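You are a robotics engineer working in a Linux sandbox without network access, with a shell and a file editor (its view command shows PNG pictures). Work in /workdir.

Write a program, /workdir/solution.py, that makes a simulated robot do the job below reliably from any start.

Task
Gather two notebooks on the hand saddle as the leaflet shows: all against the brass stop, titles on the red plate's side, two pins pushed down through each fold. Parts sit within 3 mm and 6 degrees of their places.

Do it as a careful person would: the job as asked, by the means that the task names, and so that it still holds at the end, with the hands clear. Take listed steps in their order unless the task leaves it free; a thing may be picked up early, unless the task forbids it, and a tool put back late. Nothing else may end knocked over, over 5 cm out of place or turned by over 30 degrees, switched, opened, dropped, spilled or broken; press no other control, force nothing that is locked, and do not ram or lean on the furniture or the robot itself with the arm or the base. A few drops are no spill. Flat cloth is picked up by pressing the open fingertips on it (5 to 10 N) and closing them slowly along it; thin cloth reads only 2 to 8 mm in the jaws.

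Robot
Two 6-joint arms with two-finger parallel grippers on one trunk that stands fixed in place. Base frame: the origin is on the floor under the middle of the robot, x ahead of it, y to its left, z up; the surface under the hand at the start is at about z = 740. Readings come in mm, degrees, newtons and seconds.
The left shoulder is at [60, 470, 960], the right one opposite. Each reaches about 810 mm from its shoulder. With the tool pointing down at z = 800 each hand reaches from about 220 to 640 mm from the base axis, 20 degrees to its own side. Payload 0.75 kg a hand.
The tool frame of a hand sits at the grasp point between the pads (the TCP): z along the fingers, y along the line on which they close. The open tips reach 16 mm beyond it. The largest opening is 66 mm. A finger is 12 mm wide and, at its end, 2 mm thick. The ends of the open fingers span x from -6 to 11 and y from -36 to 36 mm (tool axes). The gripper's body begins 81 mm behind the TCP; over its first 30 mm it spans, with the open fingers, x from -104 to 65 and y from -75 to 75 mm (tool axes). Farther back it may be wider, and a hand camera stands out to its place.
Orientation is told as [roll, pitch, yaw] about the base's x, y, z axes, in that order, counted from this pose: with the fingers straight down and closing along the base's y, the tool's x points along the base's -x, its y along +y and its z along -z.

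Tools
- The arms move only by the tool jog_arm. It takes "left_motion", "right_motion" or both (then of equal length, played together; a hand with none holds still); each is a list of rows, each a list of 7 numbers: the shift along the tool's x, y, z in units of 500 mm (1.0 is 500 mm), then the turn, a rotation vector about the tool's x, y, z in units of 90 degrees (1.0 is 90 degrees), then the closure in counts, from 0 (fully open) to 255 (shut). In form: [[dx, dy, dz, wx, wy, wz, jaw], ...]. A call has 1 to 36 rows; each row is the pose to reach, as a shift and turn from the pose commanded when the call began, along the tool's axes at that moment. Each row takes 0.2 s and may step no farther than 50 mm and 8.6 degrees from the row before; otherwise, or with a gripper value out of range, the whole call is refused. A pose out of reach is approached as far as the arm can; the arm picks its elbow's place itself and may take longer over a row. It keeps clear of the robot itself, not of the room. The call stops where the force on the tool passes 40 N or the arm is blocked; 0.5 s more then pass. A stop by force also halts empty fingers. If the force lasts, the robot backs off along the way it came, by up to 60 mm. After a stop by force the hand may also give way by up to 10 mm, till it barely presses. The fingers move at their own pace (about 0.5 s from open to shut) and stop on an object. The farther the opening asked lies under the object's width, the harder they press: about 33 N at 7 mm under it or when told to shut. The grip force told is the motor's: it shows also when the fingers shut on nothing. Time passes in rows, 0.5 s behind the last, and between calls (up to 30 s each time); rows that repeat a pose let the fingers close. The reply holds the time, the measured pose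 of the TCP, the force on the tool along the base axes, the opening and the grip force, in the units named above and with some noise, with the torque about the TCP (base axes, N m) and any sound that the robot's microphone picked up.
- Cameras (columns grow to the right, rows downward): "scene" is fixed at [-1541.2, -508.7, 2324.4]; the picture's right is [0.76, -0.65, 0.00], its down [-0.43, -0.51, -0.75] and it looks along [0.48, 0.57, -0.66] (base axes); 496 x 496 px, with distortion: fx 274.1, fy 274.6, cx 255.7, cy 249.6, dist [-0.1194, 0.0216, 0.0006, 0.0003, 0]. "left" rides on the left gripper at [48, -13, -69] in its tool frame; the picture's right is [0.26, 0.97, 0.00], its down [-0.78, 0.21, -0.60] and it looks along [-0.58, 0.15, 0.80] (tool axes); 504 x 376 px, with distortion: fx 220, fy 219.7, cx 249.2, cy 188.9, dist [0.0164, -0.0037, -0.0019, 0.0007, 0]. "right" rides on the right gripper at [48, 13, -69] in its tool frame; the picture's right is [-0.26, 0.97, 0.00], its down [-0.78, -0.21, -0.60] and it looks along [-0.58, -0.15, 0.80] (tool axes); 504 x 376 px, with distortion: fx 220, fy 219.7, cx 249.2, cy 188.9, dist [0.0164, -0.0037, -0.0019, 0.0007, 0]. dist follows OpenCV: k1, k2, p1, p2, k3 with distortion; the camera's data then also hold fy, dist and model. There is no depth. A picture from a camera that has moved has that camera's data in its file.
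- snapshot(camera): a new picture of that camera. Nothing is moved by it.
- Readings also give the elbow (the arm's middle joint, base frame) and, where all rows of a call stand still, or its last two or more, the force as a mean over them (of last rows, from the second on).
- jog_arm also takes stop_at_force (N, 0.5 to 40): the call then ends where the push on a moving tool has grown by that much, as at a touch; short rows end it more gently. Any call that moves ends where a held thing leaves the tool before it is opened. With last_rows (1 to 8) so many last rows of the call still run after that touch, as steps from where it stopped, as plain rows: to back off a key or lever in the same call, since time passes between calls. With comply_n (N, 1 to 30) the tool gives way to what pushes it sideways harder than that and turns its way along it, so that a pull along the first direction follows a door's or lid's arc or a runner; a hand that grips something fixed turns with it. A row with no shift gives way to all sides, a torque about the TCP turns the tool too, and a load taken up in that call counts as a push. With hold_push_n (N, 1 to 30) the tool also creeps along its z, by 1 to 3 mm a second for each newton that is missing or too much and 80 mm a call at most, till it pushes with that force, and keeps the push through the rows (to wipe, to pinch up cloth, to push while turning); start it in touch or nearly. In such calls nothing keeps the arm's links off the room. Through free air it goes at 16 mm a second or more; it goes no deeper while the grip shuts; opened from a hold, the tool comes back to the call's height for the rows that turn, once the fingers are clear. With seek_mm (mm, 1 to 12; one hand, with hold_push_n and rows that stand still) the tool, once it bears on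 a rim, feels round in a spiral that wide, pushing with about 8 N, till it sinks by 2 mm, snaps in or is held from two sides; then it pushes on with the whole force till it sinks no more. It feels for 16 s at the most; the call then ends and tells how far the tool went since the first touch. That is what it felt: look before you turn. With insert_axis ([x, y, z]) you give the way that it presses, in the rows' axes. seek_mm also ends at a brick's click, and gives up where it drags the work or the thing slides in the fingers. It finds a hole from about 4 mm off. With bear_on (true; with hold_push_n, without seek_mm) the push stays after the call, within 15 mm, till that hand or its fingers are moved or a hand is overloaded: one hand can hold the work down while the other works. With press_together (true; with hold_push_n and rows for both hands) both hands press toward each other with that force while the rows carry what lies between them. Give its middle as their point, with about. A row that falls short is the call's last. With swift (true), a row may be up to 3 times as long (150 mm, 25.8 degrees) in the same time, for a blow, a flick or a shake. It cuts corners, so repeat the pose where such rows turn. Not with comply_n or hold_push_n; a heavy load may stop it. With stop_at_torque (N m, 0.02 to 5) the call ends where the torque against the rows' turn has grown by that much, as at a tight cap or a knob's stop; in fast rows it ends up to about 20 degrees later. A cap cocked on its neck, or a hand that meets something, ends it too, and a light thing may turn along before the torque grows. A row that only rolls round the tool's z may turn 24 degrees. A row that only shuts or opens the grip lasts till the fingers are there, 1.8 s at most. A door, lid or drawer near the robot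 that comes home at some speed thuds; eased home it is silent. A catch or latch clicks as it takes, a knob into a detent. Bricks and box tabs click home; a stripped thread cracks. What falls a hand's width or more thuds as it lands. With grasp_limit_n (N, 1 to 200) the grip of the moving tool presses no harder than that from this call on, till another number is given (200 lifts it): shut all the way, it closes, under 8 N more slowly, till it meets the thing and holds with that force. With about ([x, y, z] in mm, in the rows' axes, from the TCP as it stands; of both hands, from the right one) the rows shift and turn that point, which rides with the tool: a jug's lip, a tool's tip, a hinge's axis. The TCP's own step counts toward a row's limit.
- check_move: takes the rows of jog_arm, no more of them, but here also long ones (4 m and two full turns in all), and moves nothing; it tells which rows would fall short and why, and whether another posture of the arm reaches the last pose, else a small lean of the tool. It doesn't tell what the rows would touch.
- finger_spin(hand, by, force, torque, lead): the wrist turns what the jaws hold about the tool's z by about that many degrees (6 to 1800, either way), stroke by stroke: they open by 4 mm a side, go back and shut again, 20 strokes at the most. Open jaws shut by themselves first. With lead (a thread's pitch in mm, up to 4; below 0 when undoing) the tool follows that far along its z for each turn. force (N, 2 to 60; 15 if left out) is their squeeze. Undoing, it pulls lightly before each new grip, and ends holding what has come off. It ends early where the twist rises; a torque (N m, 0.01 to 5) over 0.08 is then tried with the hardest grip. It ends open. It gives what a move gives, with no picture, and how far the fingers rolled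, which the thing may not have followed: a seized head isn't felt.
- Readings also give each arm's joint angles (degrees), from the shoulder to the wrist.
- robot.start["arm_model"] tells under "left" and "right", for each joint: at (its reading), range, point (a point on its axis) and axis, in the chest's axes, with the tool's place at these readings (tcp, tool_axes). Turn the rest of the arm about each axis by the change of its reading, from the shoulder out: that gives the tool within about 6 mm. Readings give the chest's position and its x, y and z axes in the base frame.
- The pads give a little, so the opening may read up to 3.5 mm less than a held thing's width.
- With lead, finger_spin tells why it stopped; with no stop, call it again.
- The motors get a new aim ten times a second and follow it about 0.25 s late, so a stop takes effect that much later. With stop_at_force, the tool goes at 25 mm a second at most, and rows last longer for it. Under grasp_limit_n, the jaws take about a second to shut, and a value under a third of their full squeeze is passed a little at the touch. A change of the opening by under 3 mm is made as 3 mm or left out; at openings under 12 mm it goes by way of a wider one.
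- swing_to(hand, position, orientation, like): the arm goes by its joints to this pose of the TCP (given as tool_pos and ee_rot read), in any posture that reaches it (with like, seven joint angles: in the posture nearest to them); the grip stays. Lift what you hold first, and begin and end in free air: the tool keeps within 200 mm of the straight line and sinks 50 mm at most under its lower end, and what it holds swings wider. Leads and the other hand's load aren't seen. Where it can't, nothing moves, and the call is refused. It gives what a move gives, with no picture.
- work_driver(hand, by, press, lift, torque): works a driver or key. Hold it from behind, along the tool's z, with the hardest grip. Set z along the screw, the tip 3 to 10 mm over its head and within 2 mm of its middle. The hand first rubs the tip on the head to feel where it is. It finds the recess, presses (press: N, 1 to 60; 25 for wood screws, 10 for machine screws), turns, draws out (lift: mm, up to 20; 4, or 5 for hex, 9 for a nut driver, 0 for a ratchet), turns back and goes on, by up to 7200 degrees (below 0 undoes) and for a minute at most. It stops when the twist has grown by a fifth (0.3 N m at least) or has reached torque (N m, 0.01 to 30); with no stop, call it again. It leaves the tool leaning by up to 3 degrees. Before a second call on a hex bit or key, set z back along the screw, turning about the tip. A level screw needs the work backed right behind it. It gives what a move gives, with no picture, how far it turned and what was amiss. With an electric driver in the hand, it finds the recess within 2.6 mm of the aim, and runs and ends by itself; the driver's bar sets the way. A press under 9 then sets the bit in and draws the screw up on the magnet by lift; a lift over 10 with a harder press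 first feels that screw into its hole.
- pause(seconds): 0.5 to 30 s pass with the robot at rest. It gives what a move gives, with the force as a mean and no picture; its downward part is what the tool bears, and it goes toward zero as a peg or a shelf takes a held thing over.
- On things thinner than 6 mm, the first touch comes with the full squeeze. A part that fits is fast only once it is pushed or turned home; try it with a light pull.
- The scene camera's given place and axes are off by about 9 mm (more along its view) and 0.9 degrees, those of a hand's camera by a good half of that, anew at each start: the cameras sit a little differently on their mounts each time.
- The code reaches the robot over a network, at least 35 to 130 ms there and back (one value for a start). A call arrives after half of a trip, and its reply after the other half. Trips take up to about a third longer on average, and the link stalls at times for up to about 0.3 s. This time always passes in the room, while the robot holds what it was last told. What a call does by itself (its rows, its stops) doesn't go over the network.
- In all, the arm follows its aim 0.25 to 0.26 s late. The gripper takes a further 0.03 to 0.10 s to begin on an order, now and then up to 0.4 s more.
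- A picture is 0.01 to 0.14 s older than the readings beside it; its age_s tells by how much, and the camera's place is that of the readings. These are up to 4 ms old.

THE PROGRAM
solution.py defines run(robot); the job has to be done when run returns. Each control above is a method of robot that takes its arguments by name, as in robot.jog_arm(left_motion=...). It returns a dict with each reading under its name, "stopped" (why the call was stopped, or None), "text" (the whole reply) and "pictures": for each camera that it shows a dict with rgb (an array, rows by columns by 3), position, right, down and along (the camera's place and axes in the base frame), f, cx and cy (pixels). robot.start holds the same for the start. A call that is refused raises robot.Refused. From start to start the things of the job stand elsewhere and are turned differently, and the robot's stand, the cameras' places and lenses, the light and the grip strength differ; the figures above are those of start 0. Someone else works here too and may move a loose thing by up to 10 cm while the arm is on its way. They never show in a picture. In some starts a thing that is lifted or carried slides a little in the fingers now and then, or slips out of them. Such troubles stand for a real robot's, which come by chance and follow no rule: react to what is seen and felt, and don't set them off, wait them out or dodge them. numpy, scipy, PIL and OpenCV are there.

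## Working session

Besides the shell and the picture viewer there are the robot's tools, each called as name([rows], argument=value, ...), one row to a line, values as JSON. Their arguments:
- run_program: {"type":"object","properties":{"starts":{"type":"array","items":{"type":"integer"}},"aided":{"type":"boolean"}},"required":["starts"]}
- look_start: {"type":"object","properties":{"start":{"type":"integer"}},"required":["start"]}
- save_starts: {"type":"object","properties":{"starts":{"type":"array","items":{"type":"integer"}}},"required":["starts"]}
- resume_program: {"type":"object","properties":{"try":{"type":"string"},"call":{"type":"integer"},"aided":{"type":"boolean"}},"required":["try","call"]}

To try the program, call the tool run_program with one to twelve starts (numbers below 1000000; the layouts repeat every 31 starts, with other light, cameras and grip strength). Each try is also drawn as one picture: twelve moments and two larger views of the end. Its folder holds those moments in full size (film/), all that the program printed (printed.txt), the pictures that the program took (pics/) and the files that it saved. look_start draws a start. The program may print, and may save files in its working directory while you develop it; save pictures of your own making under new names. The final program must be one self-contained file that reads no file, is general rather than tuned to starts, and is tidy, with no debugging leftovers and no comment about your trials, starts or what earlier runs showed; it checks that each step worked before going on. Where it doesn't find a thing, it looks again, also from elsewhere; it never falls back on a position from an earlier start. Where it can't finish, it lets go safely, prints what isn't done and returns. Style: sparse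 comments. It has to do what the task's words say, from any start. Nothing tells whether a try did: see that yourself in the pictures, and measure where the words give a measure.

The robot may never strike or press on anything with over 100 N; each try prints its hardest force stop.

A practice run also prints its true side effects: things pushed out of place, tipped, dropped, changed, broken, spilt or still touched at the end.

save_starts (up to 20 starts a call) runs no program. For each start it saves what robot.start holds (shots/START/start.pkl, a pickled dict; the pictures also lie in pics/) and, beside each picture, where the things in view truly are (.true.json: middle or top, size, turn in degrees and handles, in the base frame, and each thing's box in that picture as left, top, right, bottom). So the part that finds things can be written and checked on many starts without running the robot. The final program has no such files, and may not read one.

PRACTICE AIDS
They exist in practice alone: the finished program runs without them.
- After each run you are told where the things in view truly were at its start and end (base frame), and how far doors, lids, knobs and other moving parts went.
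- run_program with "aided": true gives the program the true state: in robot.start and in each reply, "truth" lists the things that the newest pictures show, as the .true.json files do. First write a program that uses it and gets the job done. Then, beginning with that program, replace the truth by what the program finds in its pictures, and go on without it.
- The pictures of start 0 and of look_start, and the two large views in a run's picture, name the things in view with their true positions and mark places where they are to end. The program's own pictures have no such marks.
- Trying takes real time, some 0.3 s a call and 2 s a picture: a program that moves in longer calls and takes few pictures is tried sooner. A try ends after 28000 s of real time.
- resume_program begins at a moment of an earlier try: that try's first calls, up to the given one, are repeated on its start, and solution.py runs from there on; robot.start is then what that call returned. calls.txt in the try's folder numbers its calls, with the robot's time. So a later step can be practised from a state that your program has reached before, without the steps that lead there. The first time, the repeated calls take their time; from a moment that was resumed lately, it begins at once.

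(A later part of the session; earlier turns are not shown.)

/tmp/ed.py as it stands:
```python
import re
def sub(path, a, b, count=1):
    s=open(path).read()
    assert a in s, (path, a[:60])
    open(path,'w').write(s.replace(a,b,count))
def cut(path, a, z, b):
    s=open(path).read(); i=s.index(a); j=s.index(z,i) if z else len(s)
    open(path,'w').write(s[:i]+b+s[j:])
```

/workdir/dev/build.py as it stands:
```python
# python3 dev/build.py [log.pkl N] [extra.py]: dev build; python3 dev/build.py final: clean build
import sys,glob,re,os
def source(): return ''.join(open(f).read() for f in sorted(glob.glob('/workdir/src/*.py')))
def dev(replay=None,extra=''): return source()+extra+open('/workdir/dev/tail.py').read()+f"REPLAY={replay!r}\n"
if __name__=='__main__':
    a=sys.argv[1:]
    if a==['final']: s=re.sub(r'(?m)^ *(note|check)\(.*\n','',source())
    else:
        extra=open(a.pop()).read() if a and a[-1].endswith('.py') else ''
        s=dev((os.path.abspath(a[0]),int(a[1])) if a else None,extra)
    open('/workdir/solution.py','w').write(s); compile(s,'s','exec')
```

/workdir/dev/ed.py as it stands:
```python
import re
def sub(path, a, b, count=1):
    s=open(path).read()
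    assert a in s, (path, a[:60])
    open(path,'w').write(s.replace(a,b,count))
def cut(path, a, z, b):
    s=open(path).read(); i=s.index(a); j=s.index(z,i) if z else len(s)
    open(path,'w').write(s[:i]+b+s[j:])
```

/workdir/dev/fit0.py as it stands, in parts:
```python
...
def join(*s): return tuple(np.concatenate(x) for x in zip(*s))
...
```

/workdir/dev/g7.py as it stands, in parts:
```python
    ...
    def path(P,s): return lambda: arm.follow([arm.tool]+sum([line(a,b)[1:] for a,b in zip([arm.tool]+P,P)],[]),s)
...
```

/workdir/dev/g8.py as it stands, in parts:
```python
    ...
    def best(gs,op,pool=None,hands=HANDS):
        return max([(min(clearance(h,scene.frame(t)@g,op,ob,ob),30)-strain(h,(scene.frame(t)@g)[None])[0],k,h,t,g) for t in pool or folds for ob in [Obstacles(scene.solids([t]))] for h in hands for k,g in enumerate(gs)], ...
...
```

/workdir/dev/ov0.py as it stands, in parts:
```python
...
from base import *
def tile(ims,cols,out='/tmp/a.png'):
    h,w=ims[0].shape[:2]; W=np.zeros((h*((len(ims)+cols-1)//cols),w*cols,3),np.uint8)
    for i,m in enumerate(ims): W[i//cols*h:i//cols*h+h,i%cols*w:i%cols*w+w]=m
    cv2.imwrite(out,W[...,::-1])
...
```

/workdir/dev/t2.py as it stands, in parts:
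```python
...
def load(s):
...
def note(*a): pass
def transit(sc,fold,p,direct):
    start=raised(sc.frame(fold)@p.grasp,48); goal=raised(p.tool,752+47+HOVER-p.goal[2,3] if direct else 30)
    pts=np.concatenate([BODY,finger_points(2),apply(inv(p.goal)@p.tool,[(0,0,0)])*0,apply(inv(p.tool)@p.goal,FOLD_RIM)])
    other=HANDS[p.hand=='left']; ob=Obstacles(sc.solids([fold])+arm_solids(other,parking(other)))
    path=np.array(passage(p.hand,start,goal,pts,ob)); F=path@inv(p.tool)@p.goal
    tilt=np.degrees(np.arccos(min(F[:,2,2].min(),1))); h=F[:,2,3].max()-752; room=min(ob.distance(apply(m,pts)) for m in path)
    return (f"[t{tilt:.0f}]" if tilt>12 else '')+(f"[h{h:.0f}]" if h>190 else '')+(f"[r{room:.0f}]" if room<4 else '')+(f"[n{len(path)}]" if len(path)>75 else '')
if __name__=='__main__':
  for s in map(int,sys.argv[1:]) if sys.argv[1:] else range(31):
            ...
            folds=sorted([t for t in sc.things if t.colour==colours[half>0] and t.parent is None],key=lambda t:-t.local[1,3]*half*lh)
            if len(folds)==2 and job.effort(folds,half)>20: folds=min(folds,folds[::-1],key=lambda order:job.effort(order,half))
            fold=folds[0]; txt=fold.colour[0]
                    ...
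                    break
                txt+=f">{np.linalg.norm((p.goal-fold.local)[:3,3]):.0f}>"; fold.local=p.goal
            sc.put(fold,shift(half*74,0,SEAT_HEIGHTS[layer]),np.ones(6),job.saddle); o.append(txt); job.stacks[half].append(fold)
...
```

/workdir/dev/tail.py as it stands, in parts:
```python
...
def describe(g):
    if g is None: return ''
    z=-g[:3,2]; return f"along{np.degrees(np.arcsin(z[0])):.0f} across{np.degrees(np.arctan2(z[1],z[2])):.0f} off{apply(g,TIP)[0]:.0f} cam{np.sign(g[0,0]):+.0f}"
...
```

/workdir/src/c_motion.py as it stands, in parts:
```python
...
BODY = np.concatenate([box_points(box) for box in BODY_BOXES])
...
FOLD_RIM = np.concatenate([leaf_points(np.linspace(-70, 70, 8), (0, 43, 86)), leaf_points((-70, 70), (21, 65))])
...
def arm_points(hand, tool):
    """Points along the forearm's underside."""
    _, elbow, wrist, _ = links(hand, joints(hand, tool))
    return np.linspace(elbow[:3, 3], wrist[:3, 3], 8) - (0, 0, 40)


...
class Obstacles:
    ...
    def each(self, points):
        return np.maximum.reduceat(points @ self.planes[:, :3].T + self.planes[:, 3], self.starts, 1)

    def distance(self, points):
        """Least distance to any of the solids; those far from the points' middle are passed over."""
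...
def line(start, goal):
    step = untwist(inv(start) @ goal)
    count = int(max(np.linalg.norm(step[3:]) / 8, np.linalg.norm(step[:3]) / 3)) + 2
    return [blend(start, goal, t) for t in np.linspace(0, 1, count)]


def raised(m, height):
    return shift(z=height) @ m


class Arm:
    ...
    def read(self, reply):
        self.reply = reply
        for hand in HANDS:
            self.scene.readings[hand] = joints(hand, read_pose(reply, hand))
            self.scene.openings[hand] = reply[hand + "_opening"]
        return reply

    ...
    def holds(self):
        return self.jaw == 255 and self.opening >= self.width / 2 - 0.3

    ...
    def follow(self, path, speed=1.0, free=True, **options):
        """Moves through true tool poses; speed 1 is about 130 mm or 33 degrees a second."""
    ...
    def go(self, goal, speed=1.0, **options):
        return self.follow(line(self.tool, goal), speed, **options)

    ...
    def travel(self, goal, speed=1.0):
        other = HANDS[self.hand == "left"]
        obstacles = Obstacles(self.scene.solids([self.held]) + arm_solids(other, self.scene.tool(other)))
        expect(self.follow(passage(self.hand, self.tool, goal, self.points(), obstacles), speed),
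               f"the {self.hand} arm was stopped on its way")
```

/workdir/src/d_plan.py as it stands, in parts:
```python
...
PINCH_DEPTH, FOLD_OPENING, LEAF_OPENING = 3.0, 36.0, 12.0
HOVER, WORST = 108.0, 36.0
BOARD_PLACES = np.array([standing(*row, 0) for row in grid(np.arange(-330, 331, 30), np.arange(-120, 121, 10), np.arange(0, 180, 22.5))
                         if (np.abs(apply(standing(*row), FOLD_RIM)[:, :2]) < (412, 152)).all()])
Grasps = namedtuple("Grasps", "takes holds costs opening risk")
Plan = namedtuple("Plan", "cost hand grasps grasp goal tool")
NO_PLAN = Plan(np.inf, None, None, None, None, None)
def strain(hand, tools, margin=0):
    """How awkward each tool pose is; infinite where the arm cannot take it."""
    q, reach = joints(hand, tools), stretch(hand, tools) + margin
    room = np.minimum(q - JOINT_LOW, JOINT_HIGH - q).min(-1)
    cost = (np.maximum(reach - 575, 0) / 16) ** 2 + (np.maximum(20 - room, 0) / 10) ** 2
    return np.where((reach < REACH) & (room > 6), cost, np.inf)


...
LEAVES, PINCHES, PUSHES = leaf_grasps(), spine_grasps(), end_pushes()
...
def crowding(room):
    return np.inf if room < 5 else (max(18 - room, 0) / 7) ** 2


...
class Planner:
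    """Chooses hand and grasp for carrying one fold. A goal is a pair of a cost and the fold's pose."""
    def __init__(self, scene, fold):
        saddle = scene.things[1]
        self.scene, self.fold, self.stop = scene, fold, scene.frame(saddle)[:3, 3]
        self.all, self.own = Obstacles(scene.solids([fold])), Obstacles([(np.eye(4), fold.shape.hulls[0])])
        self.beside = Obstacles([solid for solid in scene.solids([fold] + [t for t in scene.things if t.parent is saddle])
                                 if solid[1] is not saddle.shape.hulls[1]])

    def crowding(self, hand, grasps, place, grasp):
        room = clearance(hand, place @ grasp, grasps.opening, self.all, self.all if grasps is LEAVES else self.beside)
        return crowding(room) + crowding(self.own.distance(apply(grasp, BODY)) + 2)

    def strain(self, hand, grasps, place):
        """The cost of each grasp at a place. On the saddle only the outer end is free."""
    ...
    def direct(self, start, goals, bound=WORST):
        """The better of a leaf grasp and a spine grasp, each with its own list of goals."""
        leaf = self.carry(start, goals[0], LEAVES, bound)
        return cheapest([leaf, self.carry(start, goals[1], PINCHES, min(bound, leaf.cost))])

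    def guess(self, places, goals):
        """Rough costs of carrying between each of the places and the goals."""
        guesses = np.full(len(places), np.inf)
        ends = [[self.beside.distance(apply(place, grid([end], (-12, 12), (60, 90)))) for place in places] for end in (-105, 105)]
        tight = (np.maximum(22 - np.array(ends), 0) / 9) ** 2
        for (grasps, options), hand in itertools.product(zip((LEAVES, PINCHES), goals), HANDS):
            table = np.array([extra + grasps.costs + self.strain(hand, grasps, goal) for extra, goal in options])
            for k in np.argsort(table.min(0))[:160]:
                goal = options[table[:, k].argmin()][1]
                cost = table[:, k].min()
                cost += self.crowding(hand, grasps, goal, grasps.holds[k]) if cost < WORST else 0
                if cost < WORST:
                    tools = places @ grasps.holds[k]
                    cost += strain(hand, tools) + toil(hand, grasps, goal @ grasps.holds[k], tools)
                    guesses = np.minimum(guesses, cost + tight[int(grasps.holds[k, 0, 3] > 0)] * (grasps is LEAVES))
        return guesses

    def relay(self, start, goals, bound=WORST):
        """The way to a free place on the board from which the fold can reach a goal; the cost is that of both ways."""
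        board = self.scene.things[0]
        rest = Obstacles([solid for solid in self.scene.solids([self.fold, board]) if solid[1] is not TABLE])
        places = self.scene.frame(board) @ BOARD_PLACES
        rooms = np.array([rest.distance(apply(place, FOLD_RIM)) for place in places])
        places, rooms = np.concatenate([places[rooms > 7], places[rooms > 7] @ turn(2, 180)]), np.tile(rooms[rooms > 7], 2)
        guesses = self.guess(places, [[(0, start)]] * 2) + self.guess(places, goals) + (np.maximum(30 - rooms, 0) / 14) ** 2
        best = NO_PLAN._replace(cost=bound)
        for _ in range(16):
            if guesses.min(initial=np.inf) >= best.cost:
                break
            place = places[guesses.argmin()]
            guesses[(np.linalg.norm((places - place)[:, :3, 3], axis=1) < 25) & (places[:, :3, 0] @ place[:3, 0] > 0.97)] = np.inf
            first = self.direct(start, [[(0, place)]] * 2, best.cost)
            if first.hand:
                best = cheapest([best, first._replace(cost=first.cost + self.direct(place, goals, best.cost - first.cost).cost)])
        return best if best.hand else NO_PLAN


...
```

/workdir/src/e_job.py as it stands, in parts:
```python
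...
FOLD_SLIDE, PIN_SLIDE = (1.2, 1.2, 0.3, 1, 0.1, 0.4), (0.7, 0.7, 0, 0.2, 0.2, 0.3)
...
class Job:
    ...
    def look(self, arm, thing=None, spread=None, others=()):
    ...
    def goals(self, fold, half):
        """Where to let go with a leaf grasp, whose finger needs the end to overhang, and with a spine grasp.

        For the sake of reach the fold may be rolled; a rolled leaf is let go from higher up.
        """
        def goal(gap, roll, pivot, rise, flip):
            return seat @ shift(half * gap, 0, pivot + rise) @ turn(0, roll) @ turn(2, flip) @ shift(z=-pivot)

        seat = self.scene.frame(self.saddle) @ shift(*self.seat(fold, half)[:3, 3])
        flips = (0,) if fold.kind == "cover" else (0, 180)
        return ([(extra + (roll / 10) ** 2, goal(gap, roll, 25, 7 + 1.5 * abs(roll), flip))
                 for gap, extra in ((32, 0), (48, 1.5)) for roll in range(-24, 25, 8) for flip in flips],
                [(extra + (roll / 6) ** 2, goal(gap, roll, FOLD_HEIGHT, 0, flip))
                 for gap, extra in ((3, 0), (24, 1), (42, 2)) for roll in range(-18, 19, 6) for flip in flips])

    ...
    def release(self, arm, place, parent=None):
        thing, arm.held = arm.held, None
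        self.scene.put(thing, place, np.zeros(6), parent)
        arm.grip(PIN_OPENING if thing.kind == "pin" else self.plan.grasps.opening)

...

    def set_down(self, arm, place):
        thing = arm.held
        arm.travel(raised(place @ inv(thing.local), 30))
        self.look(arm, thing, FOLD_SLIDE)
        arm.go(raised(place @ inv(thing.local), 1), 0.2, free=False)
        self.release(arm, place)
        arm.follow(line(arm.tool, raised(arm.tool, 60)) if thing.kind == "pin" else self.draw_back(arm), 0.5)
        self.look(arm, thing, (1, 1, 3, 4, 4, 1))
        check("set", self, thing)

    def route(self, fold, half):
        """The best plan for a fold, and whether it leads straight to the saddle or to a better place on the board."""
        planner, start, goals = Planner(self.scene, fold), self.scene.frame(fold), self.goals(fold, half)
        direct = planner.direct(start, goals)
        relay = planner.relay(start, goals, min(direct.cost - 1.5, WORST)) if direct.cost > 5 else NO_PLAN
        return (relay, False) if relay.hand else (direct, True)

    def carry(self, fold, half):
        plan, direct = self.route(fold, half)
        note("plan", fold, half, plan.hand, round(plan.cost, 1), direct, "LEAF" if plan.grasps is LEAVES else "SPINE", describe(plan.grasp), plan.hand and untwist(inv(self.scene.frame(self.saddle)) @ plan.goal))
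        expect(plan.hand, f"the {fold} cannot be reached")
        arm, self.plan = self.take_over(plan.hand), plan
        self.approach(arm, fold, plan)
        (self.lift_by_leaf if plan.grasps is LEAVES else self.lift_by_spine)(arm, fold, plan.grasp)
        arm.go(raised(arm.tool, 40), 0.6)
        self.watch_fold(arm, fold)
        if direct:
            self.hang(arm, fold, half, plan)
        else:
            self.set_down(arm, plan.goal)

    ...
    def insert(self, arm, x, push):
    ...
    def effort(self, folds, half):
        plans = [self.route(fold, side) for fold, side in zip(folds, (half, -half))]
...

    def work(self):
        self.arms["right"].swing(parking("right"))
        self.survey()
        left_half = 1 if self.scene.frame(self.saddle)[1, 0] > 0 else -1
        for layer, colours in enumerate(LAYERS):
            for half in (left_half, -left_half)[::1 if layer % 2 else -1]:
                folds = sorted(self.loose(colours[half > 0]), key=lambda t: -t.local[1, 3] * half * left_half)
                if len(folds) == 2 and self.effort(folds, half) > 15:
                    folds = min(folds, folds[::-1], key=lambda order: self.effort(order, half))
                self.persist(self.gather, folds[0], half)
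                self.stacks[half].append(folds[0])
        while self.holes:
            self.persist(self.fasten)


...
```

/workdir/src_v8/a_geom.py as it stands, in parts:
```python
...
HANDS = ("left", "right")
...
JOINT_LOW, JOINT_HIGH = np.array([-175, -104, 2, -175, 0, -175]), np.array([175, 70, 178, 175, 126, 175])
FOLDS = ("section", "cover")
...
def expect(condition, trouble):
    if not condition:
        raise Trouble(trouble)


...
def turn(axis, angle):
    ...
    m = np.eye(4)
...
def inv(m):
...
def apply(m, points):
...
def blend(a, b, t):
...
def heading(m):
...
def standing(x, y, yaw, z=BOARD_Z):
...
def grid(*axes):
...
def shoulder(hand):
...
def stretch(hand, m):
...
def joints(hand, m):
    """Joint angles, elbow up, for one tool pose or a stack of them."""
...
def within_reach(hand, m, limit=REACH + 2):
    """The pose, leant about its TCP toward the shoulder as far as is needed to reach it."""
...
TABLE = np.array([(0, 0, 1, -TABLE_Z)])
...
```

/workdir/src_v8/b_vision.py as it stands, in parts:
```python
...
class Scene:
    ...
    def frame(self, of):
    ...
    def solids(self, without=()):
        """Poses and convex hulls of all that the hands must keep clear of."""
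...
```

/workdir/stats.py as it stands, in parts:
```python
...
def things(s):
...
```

```bash
cd /workdir && cat > /tmp/p2.py <<'EOF'
import sys; sys.path.insert(0,'dev')
from ed import sub, cut
J='src/e_job.py'; P='src/d_plan.py'
sub(P,"HOVER, WORST = 108.0, 36.0","HOVER, GLIDE, WORST = 108.0, 16.0, 45.0\nAIRBORNE = 7.0  # the cost of carrying a fold high up by its spine, from where it may drop")
sub(P,'''        self.beside = Obstacles(''','''        self.upright = Obstacles([solid for solid in scene.solids([fold, scene.things[0]]) if solid[1] is not TABLE])
        self.beside = Obstacles(''')
sub(P,'''    def guess(self, places, goals):
        """Rough costs of carrying between each of the places and the goals."""
''','''    def free(self, way, points):
        rooms = [self.upright.distance(apply(m, points)) for m in way]
        return min(rooms) > min(rooms[0] - 1, 5)

    def glide(self, start, plan):
        """The tool's straight way to a place on the board with the fold just above it, unless something is in it."""
        way = [raised(m, GLIDE) for m in line(start, plan.goal)]
        tools = way @ inv(plan.goal) @ plan.tool
        q = joints(plan.hand, tools)
        smooth = np.abs(np.diff(q, axis=0)).max() < 20 and np.isfinite(strain(plan.hand, tools, -3)).all()
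        return list(tools) if smooth and self.free(way, FOLD_RIM) and self.free(tools, BODY) else None

    def guess(self, places, goals, spine=0.0):
        """Rough costs of carrying between each of the places and the goals."""
''')
sub(P,'''cost + tight[int(grasps.holds[k, 0, 3] > 0)] * (grasps is LEAVES))''','''cost + (tight[int(grasps.holds[k, 0, 3] > 0)] if grasps is LEAVES else spine))''')
cut(P,'''        board = self.scene.things[0]
        rest = Obstacles(''','''        best = NO_PLAN._replace(cost=bound)
        for _ in range(16):''','''        places = self.scene.frame(self.scene.things[0]) @ BOARD_PLACES
        rooms = np.array([self.upright.distance(apply(place, FOLD_RIM)) for place in places])
        places, rooms = np.concatenate([places[rooms > 7], places[rooms > 7] @ turn(2, 180)]), np.tile(rooms[rooms > 7], 2)
        near = (np.linalg.norm((places - start)[:, :3, 3], axis=1) < 170) & (places[:, :3, 0] @ start[:3, 0] > -0.5)
        near[near] = [self.free([blend(start, place, t) for t in np.arange(0, 1, 0.2)], FOLD_RIM) for place in places[near]]
        guesses = (self.guess(places, [[(0, start)]] * 2, AIRBORNE * ~near) + self.guess(places, goals)
                   + (np.maximum(30 - rooms, 0) / 14) ** 2)
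''')
sub(P,'''            first = self.direct(start, [[(0, place)]] * 2, best.cost)
''','''            first = self.direct(start, [[(0, place)]] * 2, best.cost)
            if first.grasps is PINCHES and not self.glide(start, first):
                first = self.direct(start, ([(0, place)], [(AIRBORNE, place)]), best.cost)
''')
sub(P,"for _ in range(16):","for _ in range(24):")
sub(J,"[(extra + (roll / 6) ** 2, goal(","[(AIRBORNE + extra + (roll / 6) ** 2, goal(")
sub(J,"for roll in range(-24, 25, 8) for flip in flips],","for roll in range(-32, 33, 8) for flip in flips],")
cut(J,'''    def set_down(self, arm, place):''','''        self.release(arm, place)''','''    def set_down(self, arm, place, way=None):
        thing = arm.held
        if way:
            expect(arm.follow(line(arm.tool, way[0]) + way[1:], 0.4), f"the {thing} was stopped on its way")
        else:
            arm.travel(raised(place @ inv(thing.local), 30))
        self.look(arm, thing, FOLD_SLIDE)
        arm.go(raised(place @ inv(thing.local), 1), 0.2, free=False)
''')
sub(J,'''        (self.lift_by_leaf if plan.grasps is LEAVES else self.lift_by_spine)(arm, fold, plan.grasp)
''','''        (self.lift_by_leaf if plan.grasps is LEAVES else self.lift_by_spine)(arm, fold, plan.grasp)
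        way = plan.grasps is PINCHES and not direct and Planner(self.scene, fold).glide(fold.origin, plan)
        note("glide", bool(way)) if plan.grasps is PINCHES else 0
        if way:
            return self.set_down(arm, plan.goal, way)
''')
sub(J,"if len(folds) == 2 and self.effort(folds, half) > 15:","if len(folds) == 2 and self.effort(folds, half) > 22:")
sub('dev/t2.py','''def transit(sc,fold,p,direct):
''','''def transit(sc,fold,p,direct):
    if not direct and p.grasps is PINCHES and Planner(sc,fold).glide(sc.frame(fold),p): return 'g'
''')
sub('dev/t2.py','job.effort(folds,half)>20','job.effort(folds,half)>22')
sub('dev/t2.py','''txt+=f">{np.linalg.norm((p.goal-fold.local)[:3,3]):.0f}>"''','''txt+=f">{np.linalg.norm((p.goal-fold.local)[:3,3]):.0f}/{abs((heading(p.goal)-heading(fold.local)+180)%360-180):.0f}>"''')
EOF
python3 /tmp/p2.py; cat > dev/pl.sh <<'EOF'
#!/bin/bash
cd /workdir; A=(); B=(); i=0; L=("$@"); [ $# = 0 ] && L=($(seq 0 30))
for s in "${L[@]}"; do if ((i++%2)); then B+=($s); else A+=($s); fi; done
OMP_NUM_THREADS=1 python3 dev/t2.py ${A[@]} > /tmp/a.txt & OMP_NUM_THREADS=1 python3 dev/t2.py ${B[@]} > /tmp/b.txt; wait; sort -n /tmp/a.txt /tmp/b.txt | sed -E 's/ [a-z][LR][0-4](\(r8\))?( |$)/ .\2/g; s/ [a-z][LR][0-4](\(r8\))?( |$)/ .\2/g'
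EOF
chmod +x dev/pl.sh; dev/pl.sh
```

```text
0 wR*5g>53/50>R2 . . yR*6g>52/94>R3 . . . . 15s
1 . . yL*23 yR*8g>107/70>R4 . . pR4>163/47>L3[n85] tL*8g>94/58>R4[n80] 63s
2 . . . yR*5g>15/22>R3 . . tL*4g>26/72>L1 . 14s
3 wR*16 . yL*6g>95/15>L2 yR*6g>8/50>R4 . . tL2>128/154>L1 . 19s
4 wR6 . yL5 yR*7g>32/68>R4 . . . . 17s
5 wR*18g>146/26>R14[t32](r32) . yL*18 yR*17g>74/52>R14[t32](r32) bR14[t32](r32) bL5 pR3>187/174>L3 tL16>262/99>R14[t32](r32) 89s
6 . . . yR5(r8) . . . . 3s
7 wR*5g>69/72>R1 . . yR*6g>36/45>R3 . . tL*5g>10/58>L1 pR2>27/20>R1 28s
8 wR*6g>61/92>R2 . . yR*7g>39/90>R4 . . . pR2>77/62>R2 22s
9 wR*6g>100/89>R2 . yL*5g>63/51>L2(r8) yR*6g>65/45>R3 . . tL2>164/13>L1 . 29s
10 . . yL*6g>41/46>L2 yR*6g>57/2>R4 . . . . 17s
11 . . yL*4g>4/37>L2 yR*7g>14/22>R5 . . pR4>384/20>L2 tL5>28/36>L2>125/0>R2 47s
12 wR*5g>10/73>R1 wL*5g>79/22>L2 . yR*6g>33/64>R3 . . . . 25s
13 wR*16(r6) . . yR5(r8) . . pR4>131/24>L3 tL4[n99]>415/44>R1 20s
14 wFAIL . yL*31[t19](r12) yR*8g>24/90>R4(r8) . . . . 34s
15 . . yL*5g>74/72>L2 yR*6g>12/74>R3 . . tL*5g>38/84>L2 . 28s
16 . . yL*11g>69/34>L6(r8) yR*4g>14/22>R2 . . tL*4g>17/76>L1 pR2>56/46>R1 21s
17 . . yL*5g>81/86>L1 yR*5g>69/1>R2 . . . . 15s
18 wR9[t24](r24) . yL*5g>53/31>L2(r8) yR*12g>46/68>R9[t24](r24) bR9[t24](r24) . pR3>225/69>L2[n80] tL11[n86]>343/76>R9[t24](r24) 52s
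19 . . . yR*6g>53/76>R2 . . pR3>159/36>L3 tL3[n96]>338/58>R2 25s
20 wR*5g>60/76>R2 . yL*4g>70/24>L1 yR*5g>47/0>R2 . . . . 15s
21 wR5 . . yR*5g>35/45>R2 . . . . 8s
22 wR*5g>55/41>R2 . . yR3[n78] . . tL2>84/119>L1 . 9s
23 wR6 . yL*5g>63/21>L2 yR*5g>25/90>R2 . . tL5>136/47>L2 . 22s
24 wR*5g>20/44>R2 . . yR*6g>43/84>R2 . . pR4>232/142>L4[n77](r8) tL*7g>64/69>R4[t97][h274][n138] 28s
25 . . yL*13 yR5 . . . . 9s
26 wR*6g>21/77>R2(r8) . . yR5(r8) . . pR5>107/135>L4 tL4>46/135>R3[n80] 20s
27 . . . yR*6g>46/111>R3 . . tL*4g>30/64>L1 . 15s
28 wR*4g>17/69>R1 . yL1[r-1] yR*12 . . . . 14s
29 . . yL*5g>80/74>L1 yR*6g>10/56>R3 . . tL*4g>23/87>L1 . 16s
30 wR*4g>37/37>R2 . yL*5g>71/88>L1 yR*12 . . . pR2>50/39>R1 24s
```

```bash
cd /workdir && cat > /tmp/p3.py <<'EOF'
import sys; sys.path.insert(0,'dev')
from ed import sub, cut
P='src/d_plan.py'
sub(P,"AIRBORNE = 7.0","AIRBORNE = 14.0")
sub(P,"108.0, 16.0, 45.0","108.0, 16.0, 55.0")
cut(P,"BOARD_PLACES =","Grasps =","""BOARD_PLACES = grid(np.arange(-330, 331, 30), np.arange(-120, 121, 10), np.arange(0, 360, 22.5))
NEARBY = grid(np.arange(-48, 49, 12), np.arange(-48, 49, 12), np.arange(-105, 106, 15))
""")
cut(P,'''        places = self.scene.frame(self.scene.things[0]) @ BOARD_PLACES''','''        near = (''','''        board = self.scene.frame(self.scene.things[0])
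        here = inv(board) @ start
        places = np.array([standing(*row, 0) for row in np.r_[BOARD_PLACES, NEARBY + (*here[:2, 3], heading(here))]])
        corners = places[:, :2] @ grid((-70, 70), (-32, 32), [0], [1]).T
        places = board @ places[(np.abs(corners).max(2) < (414, 154)).all(1)]
        rooms = np.array([self.upright.distance(apply(place, FOLD_RIM)) for place in places])
        places, rooms = places[rooms > 7], rooms[rooms > 7]
''')
EOF
python3 /tmp/p3.py; dev/pl.sh 1 3 5 13 14 25 28 30 16 24
```

```text
1 . . yL*30 yR*8g>107/70>R4 . . pR5>161/2>L4 tL*7g>38/45>R5[n81] 71s
3 wR*23 . yL*6g>64/15>L2 yR*7g>0/45>R5 . . tL2>128/154>L1 . 37s
5 wR*18g>146/26>R14[t32](r32) . yL*25 yR*17g>34/45>R14[t32](r32) bR14[t32](r32) bL5 pR3>187/174>L3 tL16>262/99>R14[t32](r32) 98s
13 wR*5g>52/88>R2 . . yR5(r8) . . pR4>114/46>L3[n84] tL4[n99]>387/44>R1 24s
14 wFAIL . yL*38[t19](r12) yR*7g>39/45>R4(r8) . . . . 52s
16 . . yL*7g>50/15>L3 yR*4g>0/15>R2 . . tL*4g>12/75>L1 pR2>54/45>R1 23s
24 wR*5g>27/30>R2 . . yR*5g>36/60>R2 . . pR4>235/142>L4[n76](r8) tL*6g>48/60>R3[n90] 38s
25 . . yL*20 yR5 . . . . 22s
28 wR*4g>9/69>R2 . yL1[r-1] yR*6g>49/45>R4 . . . . 20s
30 wR*4g>37/37>R2 . yL*5g>71/88>L1 yR*6g>43/31>R4[n79] . . . pR1>12/15>R1 28s
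```

```bash
cd /workdir && cat > dev/top.py <<'EOF'
import sys; sys.path[:0]=['.','dev']
src=open('dev/t2.py').read().split("if __name__")[0]; exec(src)
ims=[]
for s in map(int,sys.argv[1:]):
    sc,job=load(s); im=np.full((300,520,3),255,np.uint8)
    def px(p): return np.c_[260-0.42*p[:,1],330-0.42*(p[:,0]-50)].astype(np.int32)
    C=dict(wood=(150,200,230),steel=(90,90,90),white=(160,160,160),yellow=(0,200,220),blue=(230,130,0),teal=(130,130,0),purple=(130,0,130),red=(0,0,255))
    for t in sc.things: cv2.polylines(im,[cv2.convexHull(px(apply(sc.frame(t),t.shape.edges.reshape(-1,3))))],True,C[t.colour],2)
    cv2.polylines(im,[px(apply(sc.frame(sc.things[0]),[(-300,220,0),(300,220,0),(300,365,0),(-300,365,0)]))],True,(0,0,0),1)
    for h in HANDS: cv2.circle(im,tuple(map(int,px(shoulder(h)[None])[0])),int(590*0.42),(0,160,0),1)
    cv2.putText(im,str(s),(5,25),0,0.8,(0,0,0),2); ims.append(im)
while len(ims)%2: ims.append(ims[0]*0)
cv2.imwrite('/tmp/a.png',np.vstack([np.hstack(ims[i:i+2]) for i in range(0,len(ims),2)]))
EOF
python3 dev/top.py 1 3 5 14 25 18; python3 - <<'EOF'
import cv2,numpy as np
a=cv2.imread('/workdir/shots/14/pics/000_scene.png') if __import__('os').path.exists('/workdir/shots/14/pics/000_scene.png') else None
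print(None if a is None else a.shape)
EOF
ls shots/14 shots/14/* | head -20
```

```text
(496, 496, 3)
shots/14/start.pkl

shots/14:
pics
start.pkl

shots/14/pics:
000_left.json
000_left.png
000_left.true.json
000_right.json
000_right.png
000_right.true.json
000_scene.json
000_scene.png
000_scene.true.json
```

View /tmp/a.png

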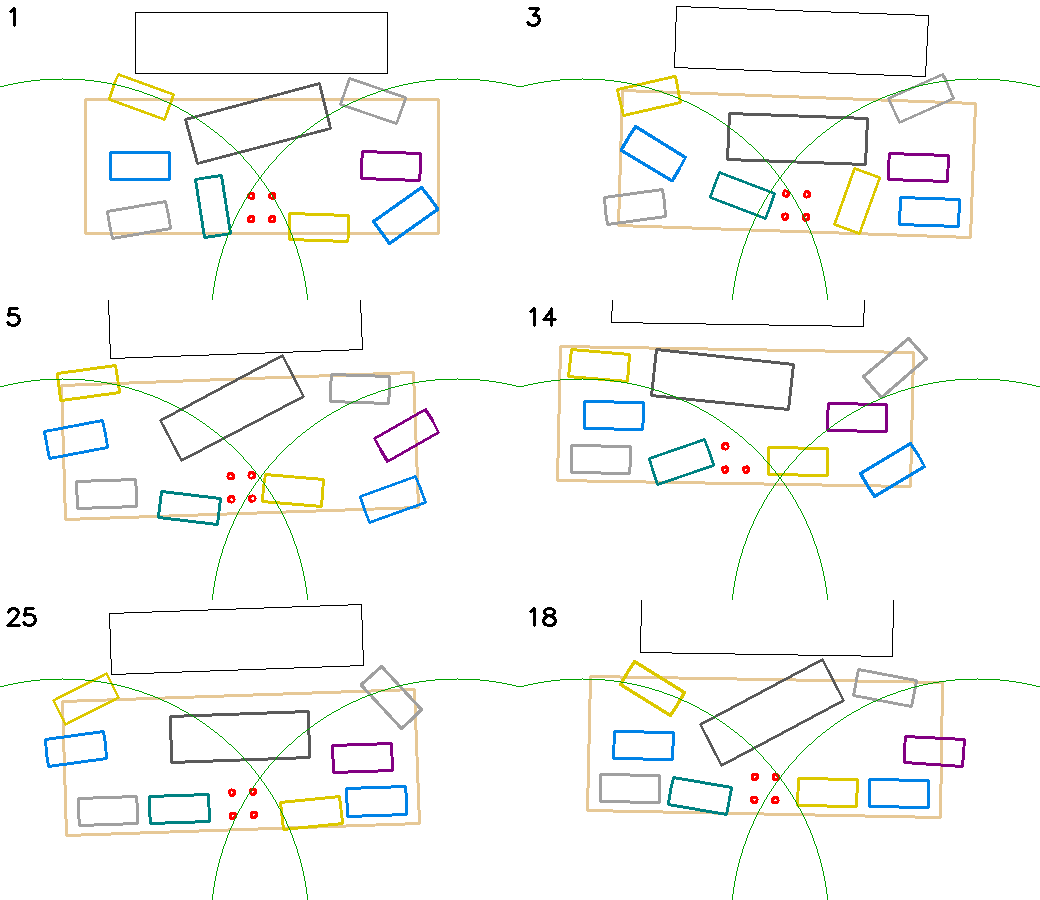

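```bash
cd /workdir && cat > /tmp/p4.py <<'EOF'
import sys; sys.path.insert(0,'dev')
from ed import sub, cut
P='src/d_plan.py'
cut(P,"        way = [raised(m, GLIDE)","    def guess(",'''        way, grasp = [raised(m, GLIDE) for m in line(start, plan.goal)], inv(plan.goal) @ plan.tool
        tools = [within_reach(plan.hand, m @ blend(plan.grasp, grasp, t)) for m, t in zip(way, np.linspace(0, 1, len(way)))]
        q = joints(plan.hand, np.array(tools))
        smooth = np.abs(np.diff(q, axis=0)).max() < 20 and ((q > JOINT_LOW) & (q < JOINT_HIGH)).all()
        return tools if smooth and self.free(way, FOLD_RIM) and self.free(tools, BODY) else None

''')
EOF
python3 /tmp/p4.py; dev/pl.sh 1 3 5 14 25; cat > /tmp/q2.py <<'EOF'
import sys; sys.path[:0]=['.','dev']
src=open('dev/t2.py').read().split("if __name__")[0]; exec(src)
sc,job=load(14)
for col,hand in (('white','right'),('yellow','left')):
  fold=max([t for t in sc.things if t.colour==col],key=lambda t:t.local[0,3]); P=Planner(sc,fold); st=sc.frame(fold)
  for G in (LEAVES,PINCHES):
    c=G.costs+strain(hand,st@G.takes); print(col,G is LEAVES,np.isfinite(c).sum(), stretch(hand,st@G.takes).min())
    for k in np.argsort(c)[:4]:
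        t=st@G.takes[k]; ds=P.all.each(np.r_[apply(t,BODY),arm_points(hand,t)]).min(0)
        print('  ',round(c[k],1),describe(G.takes[k]),P.crowding(hand,G,st,G.takes[k]),ds.argmin(),ds.min().round(),P.own.distance(apply(G.takes[k],BODY)).round())
EOF
python3 /tmp/q2.py
```

```text
1 . . yL*30 yR*8g>107/70>R4 . . pR5>161/2>L4 tL*7g>38/45>R5[n81] 76s
3 wR*23 . yL*6g>64/15>L2 yR*7g>0/45>R5 . . tL2>128/154>L1 . 39s
5 wR*18g>146/26>R14[t32](r32) . yL*25 yR*17g>34/45>R14[t32](r32) bR14[t32](r32) bL5 pR3>187/174>L3 tL16>262/99>R14[t32](r32) 100s
14 wFAIL . yL*38[t19](r12) yR*7g>39/45>R4(r8) . . . . 53s
25 . . yL*20 yR5 . . . . 22s
white True 27 552.2656643372977
   0.7 along-32 across-20 off-65 cam+1 inf 10 -6.0 18.0
   0.7 along-40 across-20 off-65 cam+1 inf 10 -9.0 24.0
   1.0 along-40 across-20 off-65 cam+1 inf 10 -11.0 19.0
   1.2 along-32 across-20 off-65 cam+1 inf 10 -10.0 11.0
white False 121 569.1813878437076
   5.8 along-35 across-8 off4 cam+1 1.6074249518079027 10 13.0 43.0
   5.9 along-40 across-8 off4 cam+1 inf 10 2.0 38.0
   5.9 along-40 across-8 off4 cam-1 0.0 10 35.0 22.0
   5.9 along-35 across-8 off4 cam-1 0.0 10 38.0 26.0
yellow True 0 597.41917716027
   inf along25 across-20 off69 cam-1 inf 2 -19.0 11.0
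   inf along32 across-20 off69 cam-1 inf 2 -19.0 27.0
   inf along32 across-20 off69 cam-1 inf 2 -20.0 18.0
   inf along32 across-20 off65 cam-1 inf 2 -20.0 18.0
yellow False 42 584.2853041120746
   8.7 along20 across-12 off-5 cam+1 0.0 2 49.0 48.0
   8.8 along20 across-12 off-5 cam-1 0.3682783279052544 2 18.0 59.0
   9.0 along25 across-12 off-4 cam+1 0.0 2 40.0 40.0
   9.1 along-20 across-12 off5 cam-1 0.0 7 61.0 48.0
```

```bash
cd /workdir && cat > /tmp/q3.py <<'EOF'
import sys; sys.path[:0]=['.','dev']
src=open('dev/t2.py').read().split("if __name__")[0]; exec(src)
_d=Planner.direct; _g=Planner.glide; _gu=Planner.guess
def d(self,start,goals,bound=WORST):
    p=_d(self,start,goals,bound); L.append(f"{start[:2,3].round()}>{goals[0][0][1][:2,3].round()}y{heading(goals[0][0][1]):.0f}:{p.cost:.0f}"); return p
def g(self,*a):
    r=_g(self,*a); L.append('g' if r else 'NOg'); return r
def gu(self,places,goals,spine=0):
    r=_gu(self,places,goals,spine); L.append(f"guess{len(places)}/{np.isfinite(r).sum()}/{r.min():.0f}/near{np.sum(np.array(spine)==0)}"); return r
Planner.direct=d; Planner.glide=g; Planner.guess=gu
for s,col,side in ((14,'white',-1),(3,'white',-1),(25,'yellow',1)):
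  sc,job=load(s); L=[]; lh=1 if sc.frame(job.saddle)[1,0]>0 else -1
  fold=max([t for t in sc.things if t.colour==col],key=lambda t:t.local[0,3]); job.route(fold,side*lh); print(s,' '.join(L[:14]).replace('.0','').replace('  ',' '))
EOF
python3 /tmp/q3.py
```

```text
14 [ 674 -274]>[622 33]y-96:inf guess90/0/inf/near32 guess90/75/3/near1
3 [ 602 -336]>[ 488 -146]y-92:23 guess50/0/inf/near15 guess50/32/1/near1
25 [600 414]>[492 153]y-88:20 guess106/104/5/near4 guess106/106/2/near1 [600 414]>[511 288]y25:5 g [511 288]>[492 153]y-88:inf [600 414]>[521 289]y2:5 g [521 289]>[492 153]y-88:inf
```

```bash
cd /workdir && cat > /tmp/p5.py <<'EOF'
import sys; sys.path.insert(0,'dev')
from ed import sub, cut
P='src/d_plan.py'
sub(P,'''    def guess(self, places, goals, spine=0.0):''','''    def guess(self, places, goals, kinds, spine=0.0):''')
sub(P,"itertools.product(zip((LEAVES, PINCHES), goals), HANDS)","itertools.product(zip(kinds, goals), HANDS)")
sub(P,'''        guesses = (self.guess(places, [[(0, start)]] * 2, AIRBORNE * ~near) + self.guess(places, goals)
                   + (np.maximum(30 - rooms, 0) / 14) ** 2)''','''        guesses = (self.guess(places, [[(0, start)]] * 2, (LEAVES, PINCHES._replace(holds=PINCHES.takes)), AIRBORNE * ~near)
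                   + self.guess(places, goals, (LEAVES, PINCHES)) + (np.maximum(30 - rooms, 0) / 14) ** 2)''')
sub('/tmp/q3.py','goals,spine=0):','goals,kinds,spine=0):'); sub('/tmp/q3.py','places,goals,spine);','places,goals,kinds,spine);'); sub('/tmp/q3.py','L[:14]','L[:30]')
EOF
python3 /tmp/p5.py; python3 /tmp/q3.py
```

```text
14 [ 674 -274]>[622 33]y-96:inf guess90/13/22/near32 guess90/75/3/near1 [ 674 -274]>[595 -75]y-1:9 NOg [ 674 -274]>[595 -75]y-1:23 [595 -75]>[622 33]y-96:inf [ 674 -274]>[625 -75]y-1:9 NOg [ 674 -274]>[625 -75]y-1:23 [625 -75]>[622 33]y-96:inf [ 674 -274]>[ 632 -225]y89:9 NOg [ 674 -274]>[ 632 -225]y89:23 [ 632 -225]>[622 33]y-96:4
3 [ 602 -336]>[ 488 -146]y-92:23 guess50/32/6/near15 guess50/32/1/near1 [ 602 -336]>[ 556 -314]y88:6 g [ 556 -314]>[ 488 -146]y-92:1
25 [600 414]>[492 153]y-88:20 guess106/104/5/near4 guess106/106/2/near1 [600 414]>[511 288]y25:5 g [511 288]>[492 153]y-88:inf [600 414]>[521 289]y2:5 g [521 289]>[492 153]y-88:inf
```

```bash
cd /workdir && cat > /tmp/q4.py <<'EOF'
import sys; sys.path[:0]=['.','dev']
src=open('dev/t2.py').read().split("if __name__")[0]; exec(src)
sc,job=load(25); fold=max([t for t in sc.things if t.colour=='yellow'],key=lambda t:t.local[0,3]); P=Planner(sc,fold); st=sc.frame(fold)
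for row in ((565,380,92),(565,350,92),(560,320,92),(550,300,100)):
    pl=standing(*row); print(row,P.upright.each(apply(pl,FOLD_RIM)).min(0).round()[[0,1,2,3,4,5,6,7,8,9,-5,-4,-3]],[P.upright.distance(apply(blend(st,pl,t),FOLD_RIM)).round() for t in np.arange(0,1,.2)], np.abs(apply(inv(sc.frame(sc.things[0]))@pl,FOLD_RIM)[:,:2]).max(0))
print([(t,t.local[:2,3]) for t in sc.things if t.kind in FOLDS])
EOF
python3 /tmp/q4.py
```

```text
(565, 380, 92) [ 95.0 105.0 256.0 168.0 427.0 333.0  11.0 510.0 168.0 480.0 185.0 900.0 350.0] [11.0, 10.0, 22.0, 21.0, 19.0] [399.7 160.0]
(565, 350, 92) [ 65.0  75.0 226.0 167.0 405.0 304.0  11.0 480.0 167.0 450.0 215.0 870.0 350.0] [11.0, 10.0, 22.0, 19.0, 16.0] [369.8 158.9]
(560, 320, 92) [ 36.0  45.0 196.0 161.0 386.0 274.0   4.0 451.0 161.0 420.0 245.0 840.0 345.0] [11.0, 11.0, 18.0, 14.0, 9.0] [340.0 152.9]
(550, 300, 100) [ 12.0  22.0 173.0 140.0 376.0 255.0   7.0 427.0 141.0 397.0 261.0 816.0 326.0] [11.0, 12.0, 10.0, 1.0, 0.0] [324.1 151.6]
[(white section, array([333.0, 362.0])), (white section, array([ 604.0, -313.0])), (yellow section, array([ 329.0, -123.0])), (yellow section, array([599.7, 414.3])), (blue section, array([481.0, 438.0])), (blue section, array([ 356.0, -278.0])), (teal cover, array([339.0, 192.0])), (purple cover, array([ 460.0, -244.0]))]
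```

```bash
cd /workdir && cat > /tmp/p6.py <<'EOF'
import sys; sys.path.insert(0,'dev')
from ed import sub, cut
P='src/d_plan.py'
sub(P,"grid((-70, 70), (-32, 32), [0], [1]).T","grid((-42, 42), (-32, 32), [0], [1]).T")
sub(P,"< (414, 154))","< (416, 156))")
sub(P,"BOARD_PLACES = grid(np.arange(-330, 331, 30)","BOARD_PLACES = grid(np.arange(-360, 361, 30)")
sub(P,"corners = places","feet = places"); sub(P,"np.abs(corners).max(2)","np.abs(feet).max(2)")
EOF
python3 /tmp/p6.py; dev/pl.sh
```

```text
Still running in the background as job /tmp/bash_jobs.1000/c9f907579e75 (pid 10757).
```

```bash
cat /tmp/bash_jobs.1000/c9f907579e75/stdout
```

```text
0 wR*4g>24/45>R2 . . yR*7g>27/15>R4[n76] . . . . 26s
1 . . yL*13g>48/20>L2 yR*7g>40/88>R4 . . pR3>148/24>L3 tL*6g>43/45>R3[n81] 86s
2 . . . yR*4g>5/45>R2[n77] . . tL*4g>12/60>L1 . 27s
3 wR*7g>50/30>R1 . yL*6g>64/15>L2 yR*5g>17/30>R2 . . tL2>128/154>L1 . 38s
4 wR6 . yL5 yR*6g>48/75>R3 . . . . 32s
5 wR*18g>146/26>R14[t32](r32) . yL*10g>43/6>L2 yR*16g>17/60>R14[t32](r32) bR14[t32](r32) bL5 pR3>199/174>L2 tL16[n78]>319/76>R14[t32](r32) 121s
6 . . . yR5(r8) . . . . 3s
7 wR*5g>69/72>R1 . . yR*7g>32/22>R4 . . tL*4g>49/60>L1 pR1>24/15>R1 59s
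8 wR*6g>70/65>R2 . . yR*5g>5/45>R3[n77] . . . pR2>77/62>R2 42s
9 wR*5g>43/75>R2 . yL*5g>49/45>L2(r8) yR*8g>5/90>R5 . . tL2>125/10>L2 . 54s
10 . . yL*6g>62/112>L2 yR*4g>17/21>R2[n77] . . . . 20s
11 . . yL*4g>0/45>L2 yR*6g>27/30>R3[n80] . . pR3>131/48>L3[n79] tL3[n86]>340/10>R1 64s
12 wR*4g>12/60>R1 wL*4g>17/30>L2 . yR*5g>27/30>R2[n76] . . . . 34s
13 wR*5g>27/75>R2 . . yR5(r8) . . pR3>141/24>L3 tL4[n103]>380/22>R1 31s
14 wR*12g>22/116>R4(r8) . yL*12g>38/45>L2(r8) yR*7g>4/45>R4(r8) . . . . 58s
15 . . yL*5g>69/72>L2 yR*5g>17/60>R3(r8) . . tL*4g>12/75>L2 . 42s
16 . . yL*7g>50/15>L3 yR*4g>0/15>R2 . . tL*4g>17/54>L1 pR2>54/45>R1 37s
17 . . yL*5g>81/86>L1 yR*5g>69/1>R2 . . . . 33s
18 wR9[t24](r24) . yL*5g>53/31>L2(r8) yR*11g>12/60>R8[t24](r24) bR9[t24](r24) . pR3>194/24>L2 tL11>394/32>R9[t24](r24) 85s
19 . . . yR*4g>43/75>R1 . . pR3>187/36>L2 tL3[n96]>338/58>R2 39s
20 wR*5g>27/75>R2 . yL*4g>38/15>L2 yR*8g>36/15>R5 . . . . 46s
21 wR5 . . yR*5g>17/30>R2[n82] . . . . 22s
22 wR*4g>43/30>R2 . . yR3[n78] . . tL2>84/119>L1 . 15s
23 wR6 . yL*4g>36/15>L2 yR*5g>5/45>R2 . . tL5>130/24>L1 . 31s
24 wR*5g>12/45>R2 . . yR*5g>48/60>R2 . . pR4>232/142>L4[n76](r8) tL*6g>36/60>R3[n90] 61s
25 . . yL*6g>107/48>L2(r8) yR5 . . . . 14s
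26 wR*5g>12/75>R2(r8) . . yR5(r8) . . pR4>149/135>L3[n80] tL3>6/135>R2[n84] 31s
27 . . . yR*6g>38/75>R3 . . tL*4g>27/45>L1 . 31s
28 wR*4g>12/60>R1 . yL1[r-1] yR*10g>49/45>R*5g>27/0>R2 . . . . 48s
29 . . yL*5g>80/52>L1 yR*5g>0/45>R2 . . tL*4g>17/60>L1 . 23s
30 wR*4g>37/37>R2 . yL*5g>38/75>L1 yR*8g>24/60>R5 . . . pR1>12/15>R1 48s
```

```bash
cd /workdir && python3 dev/build.py
```

```text
(no output)
```

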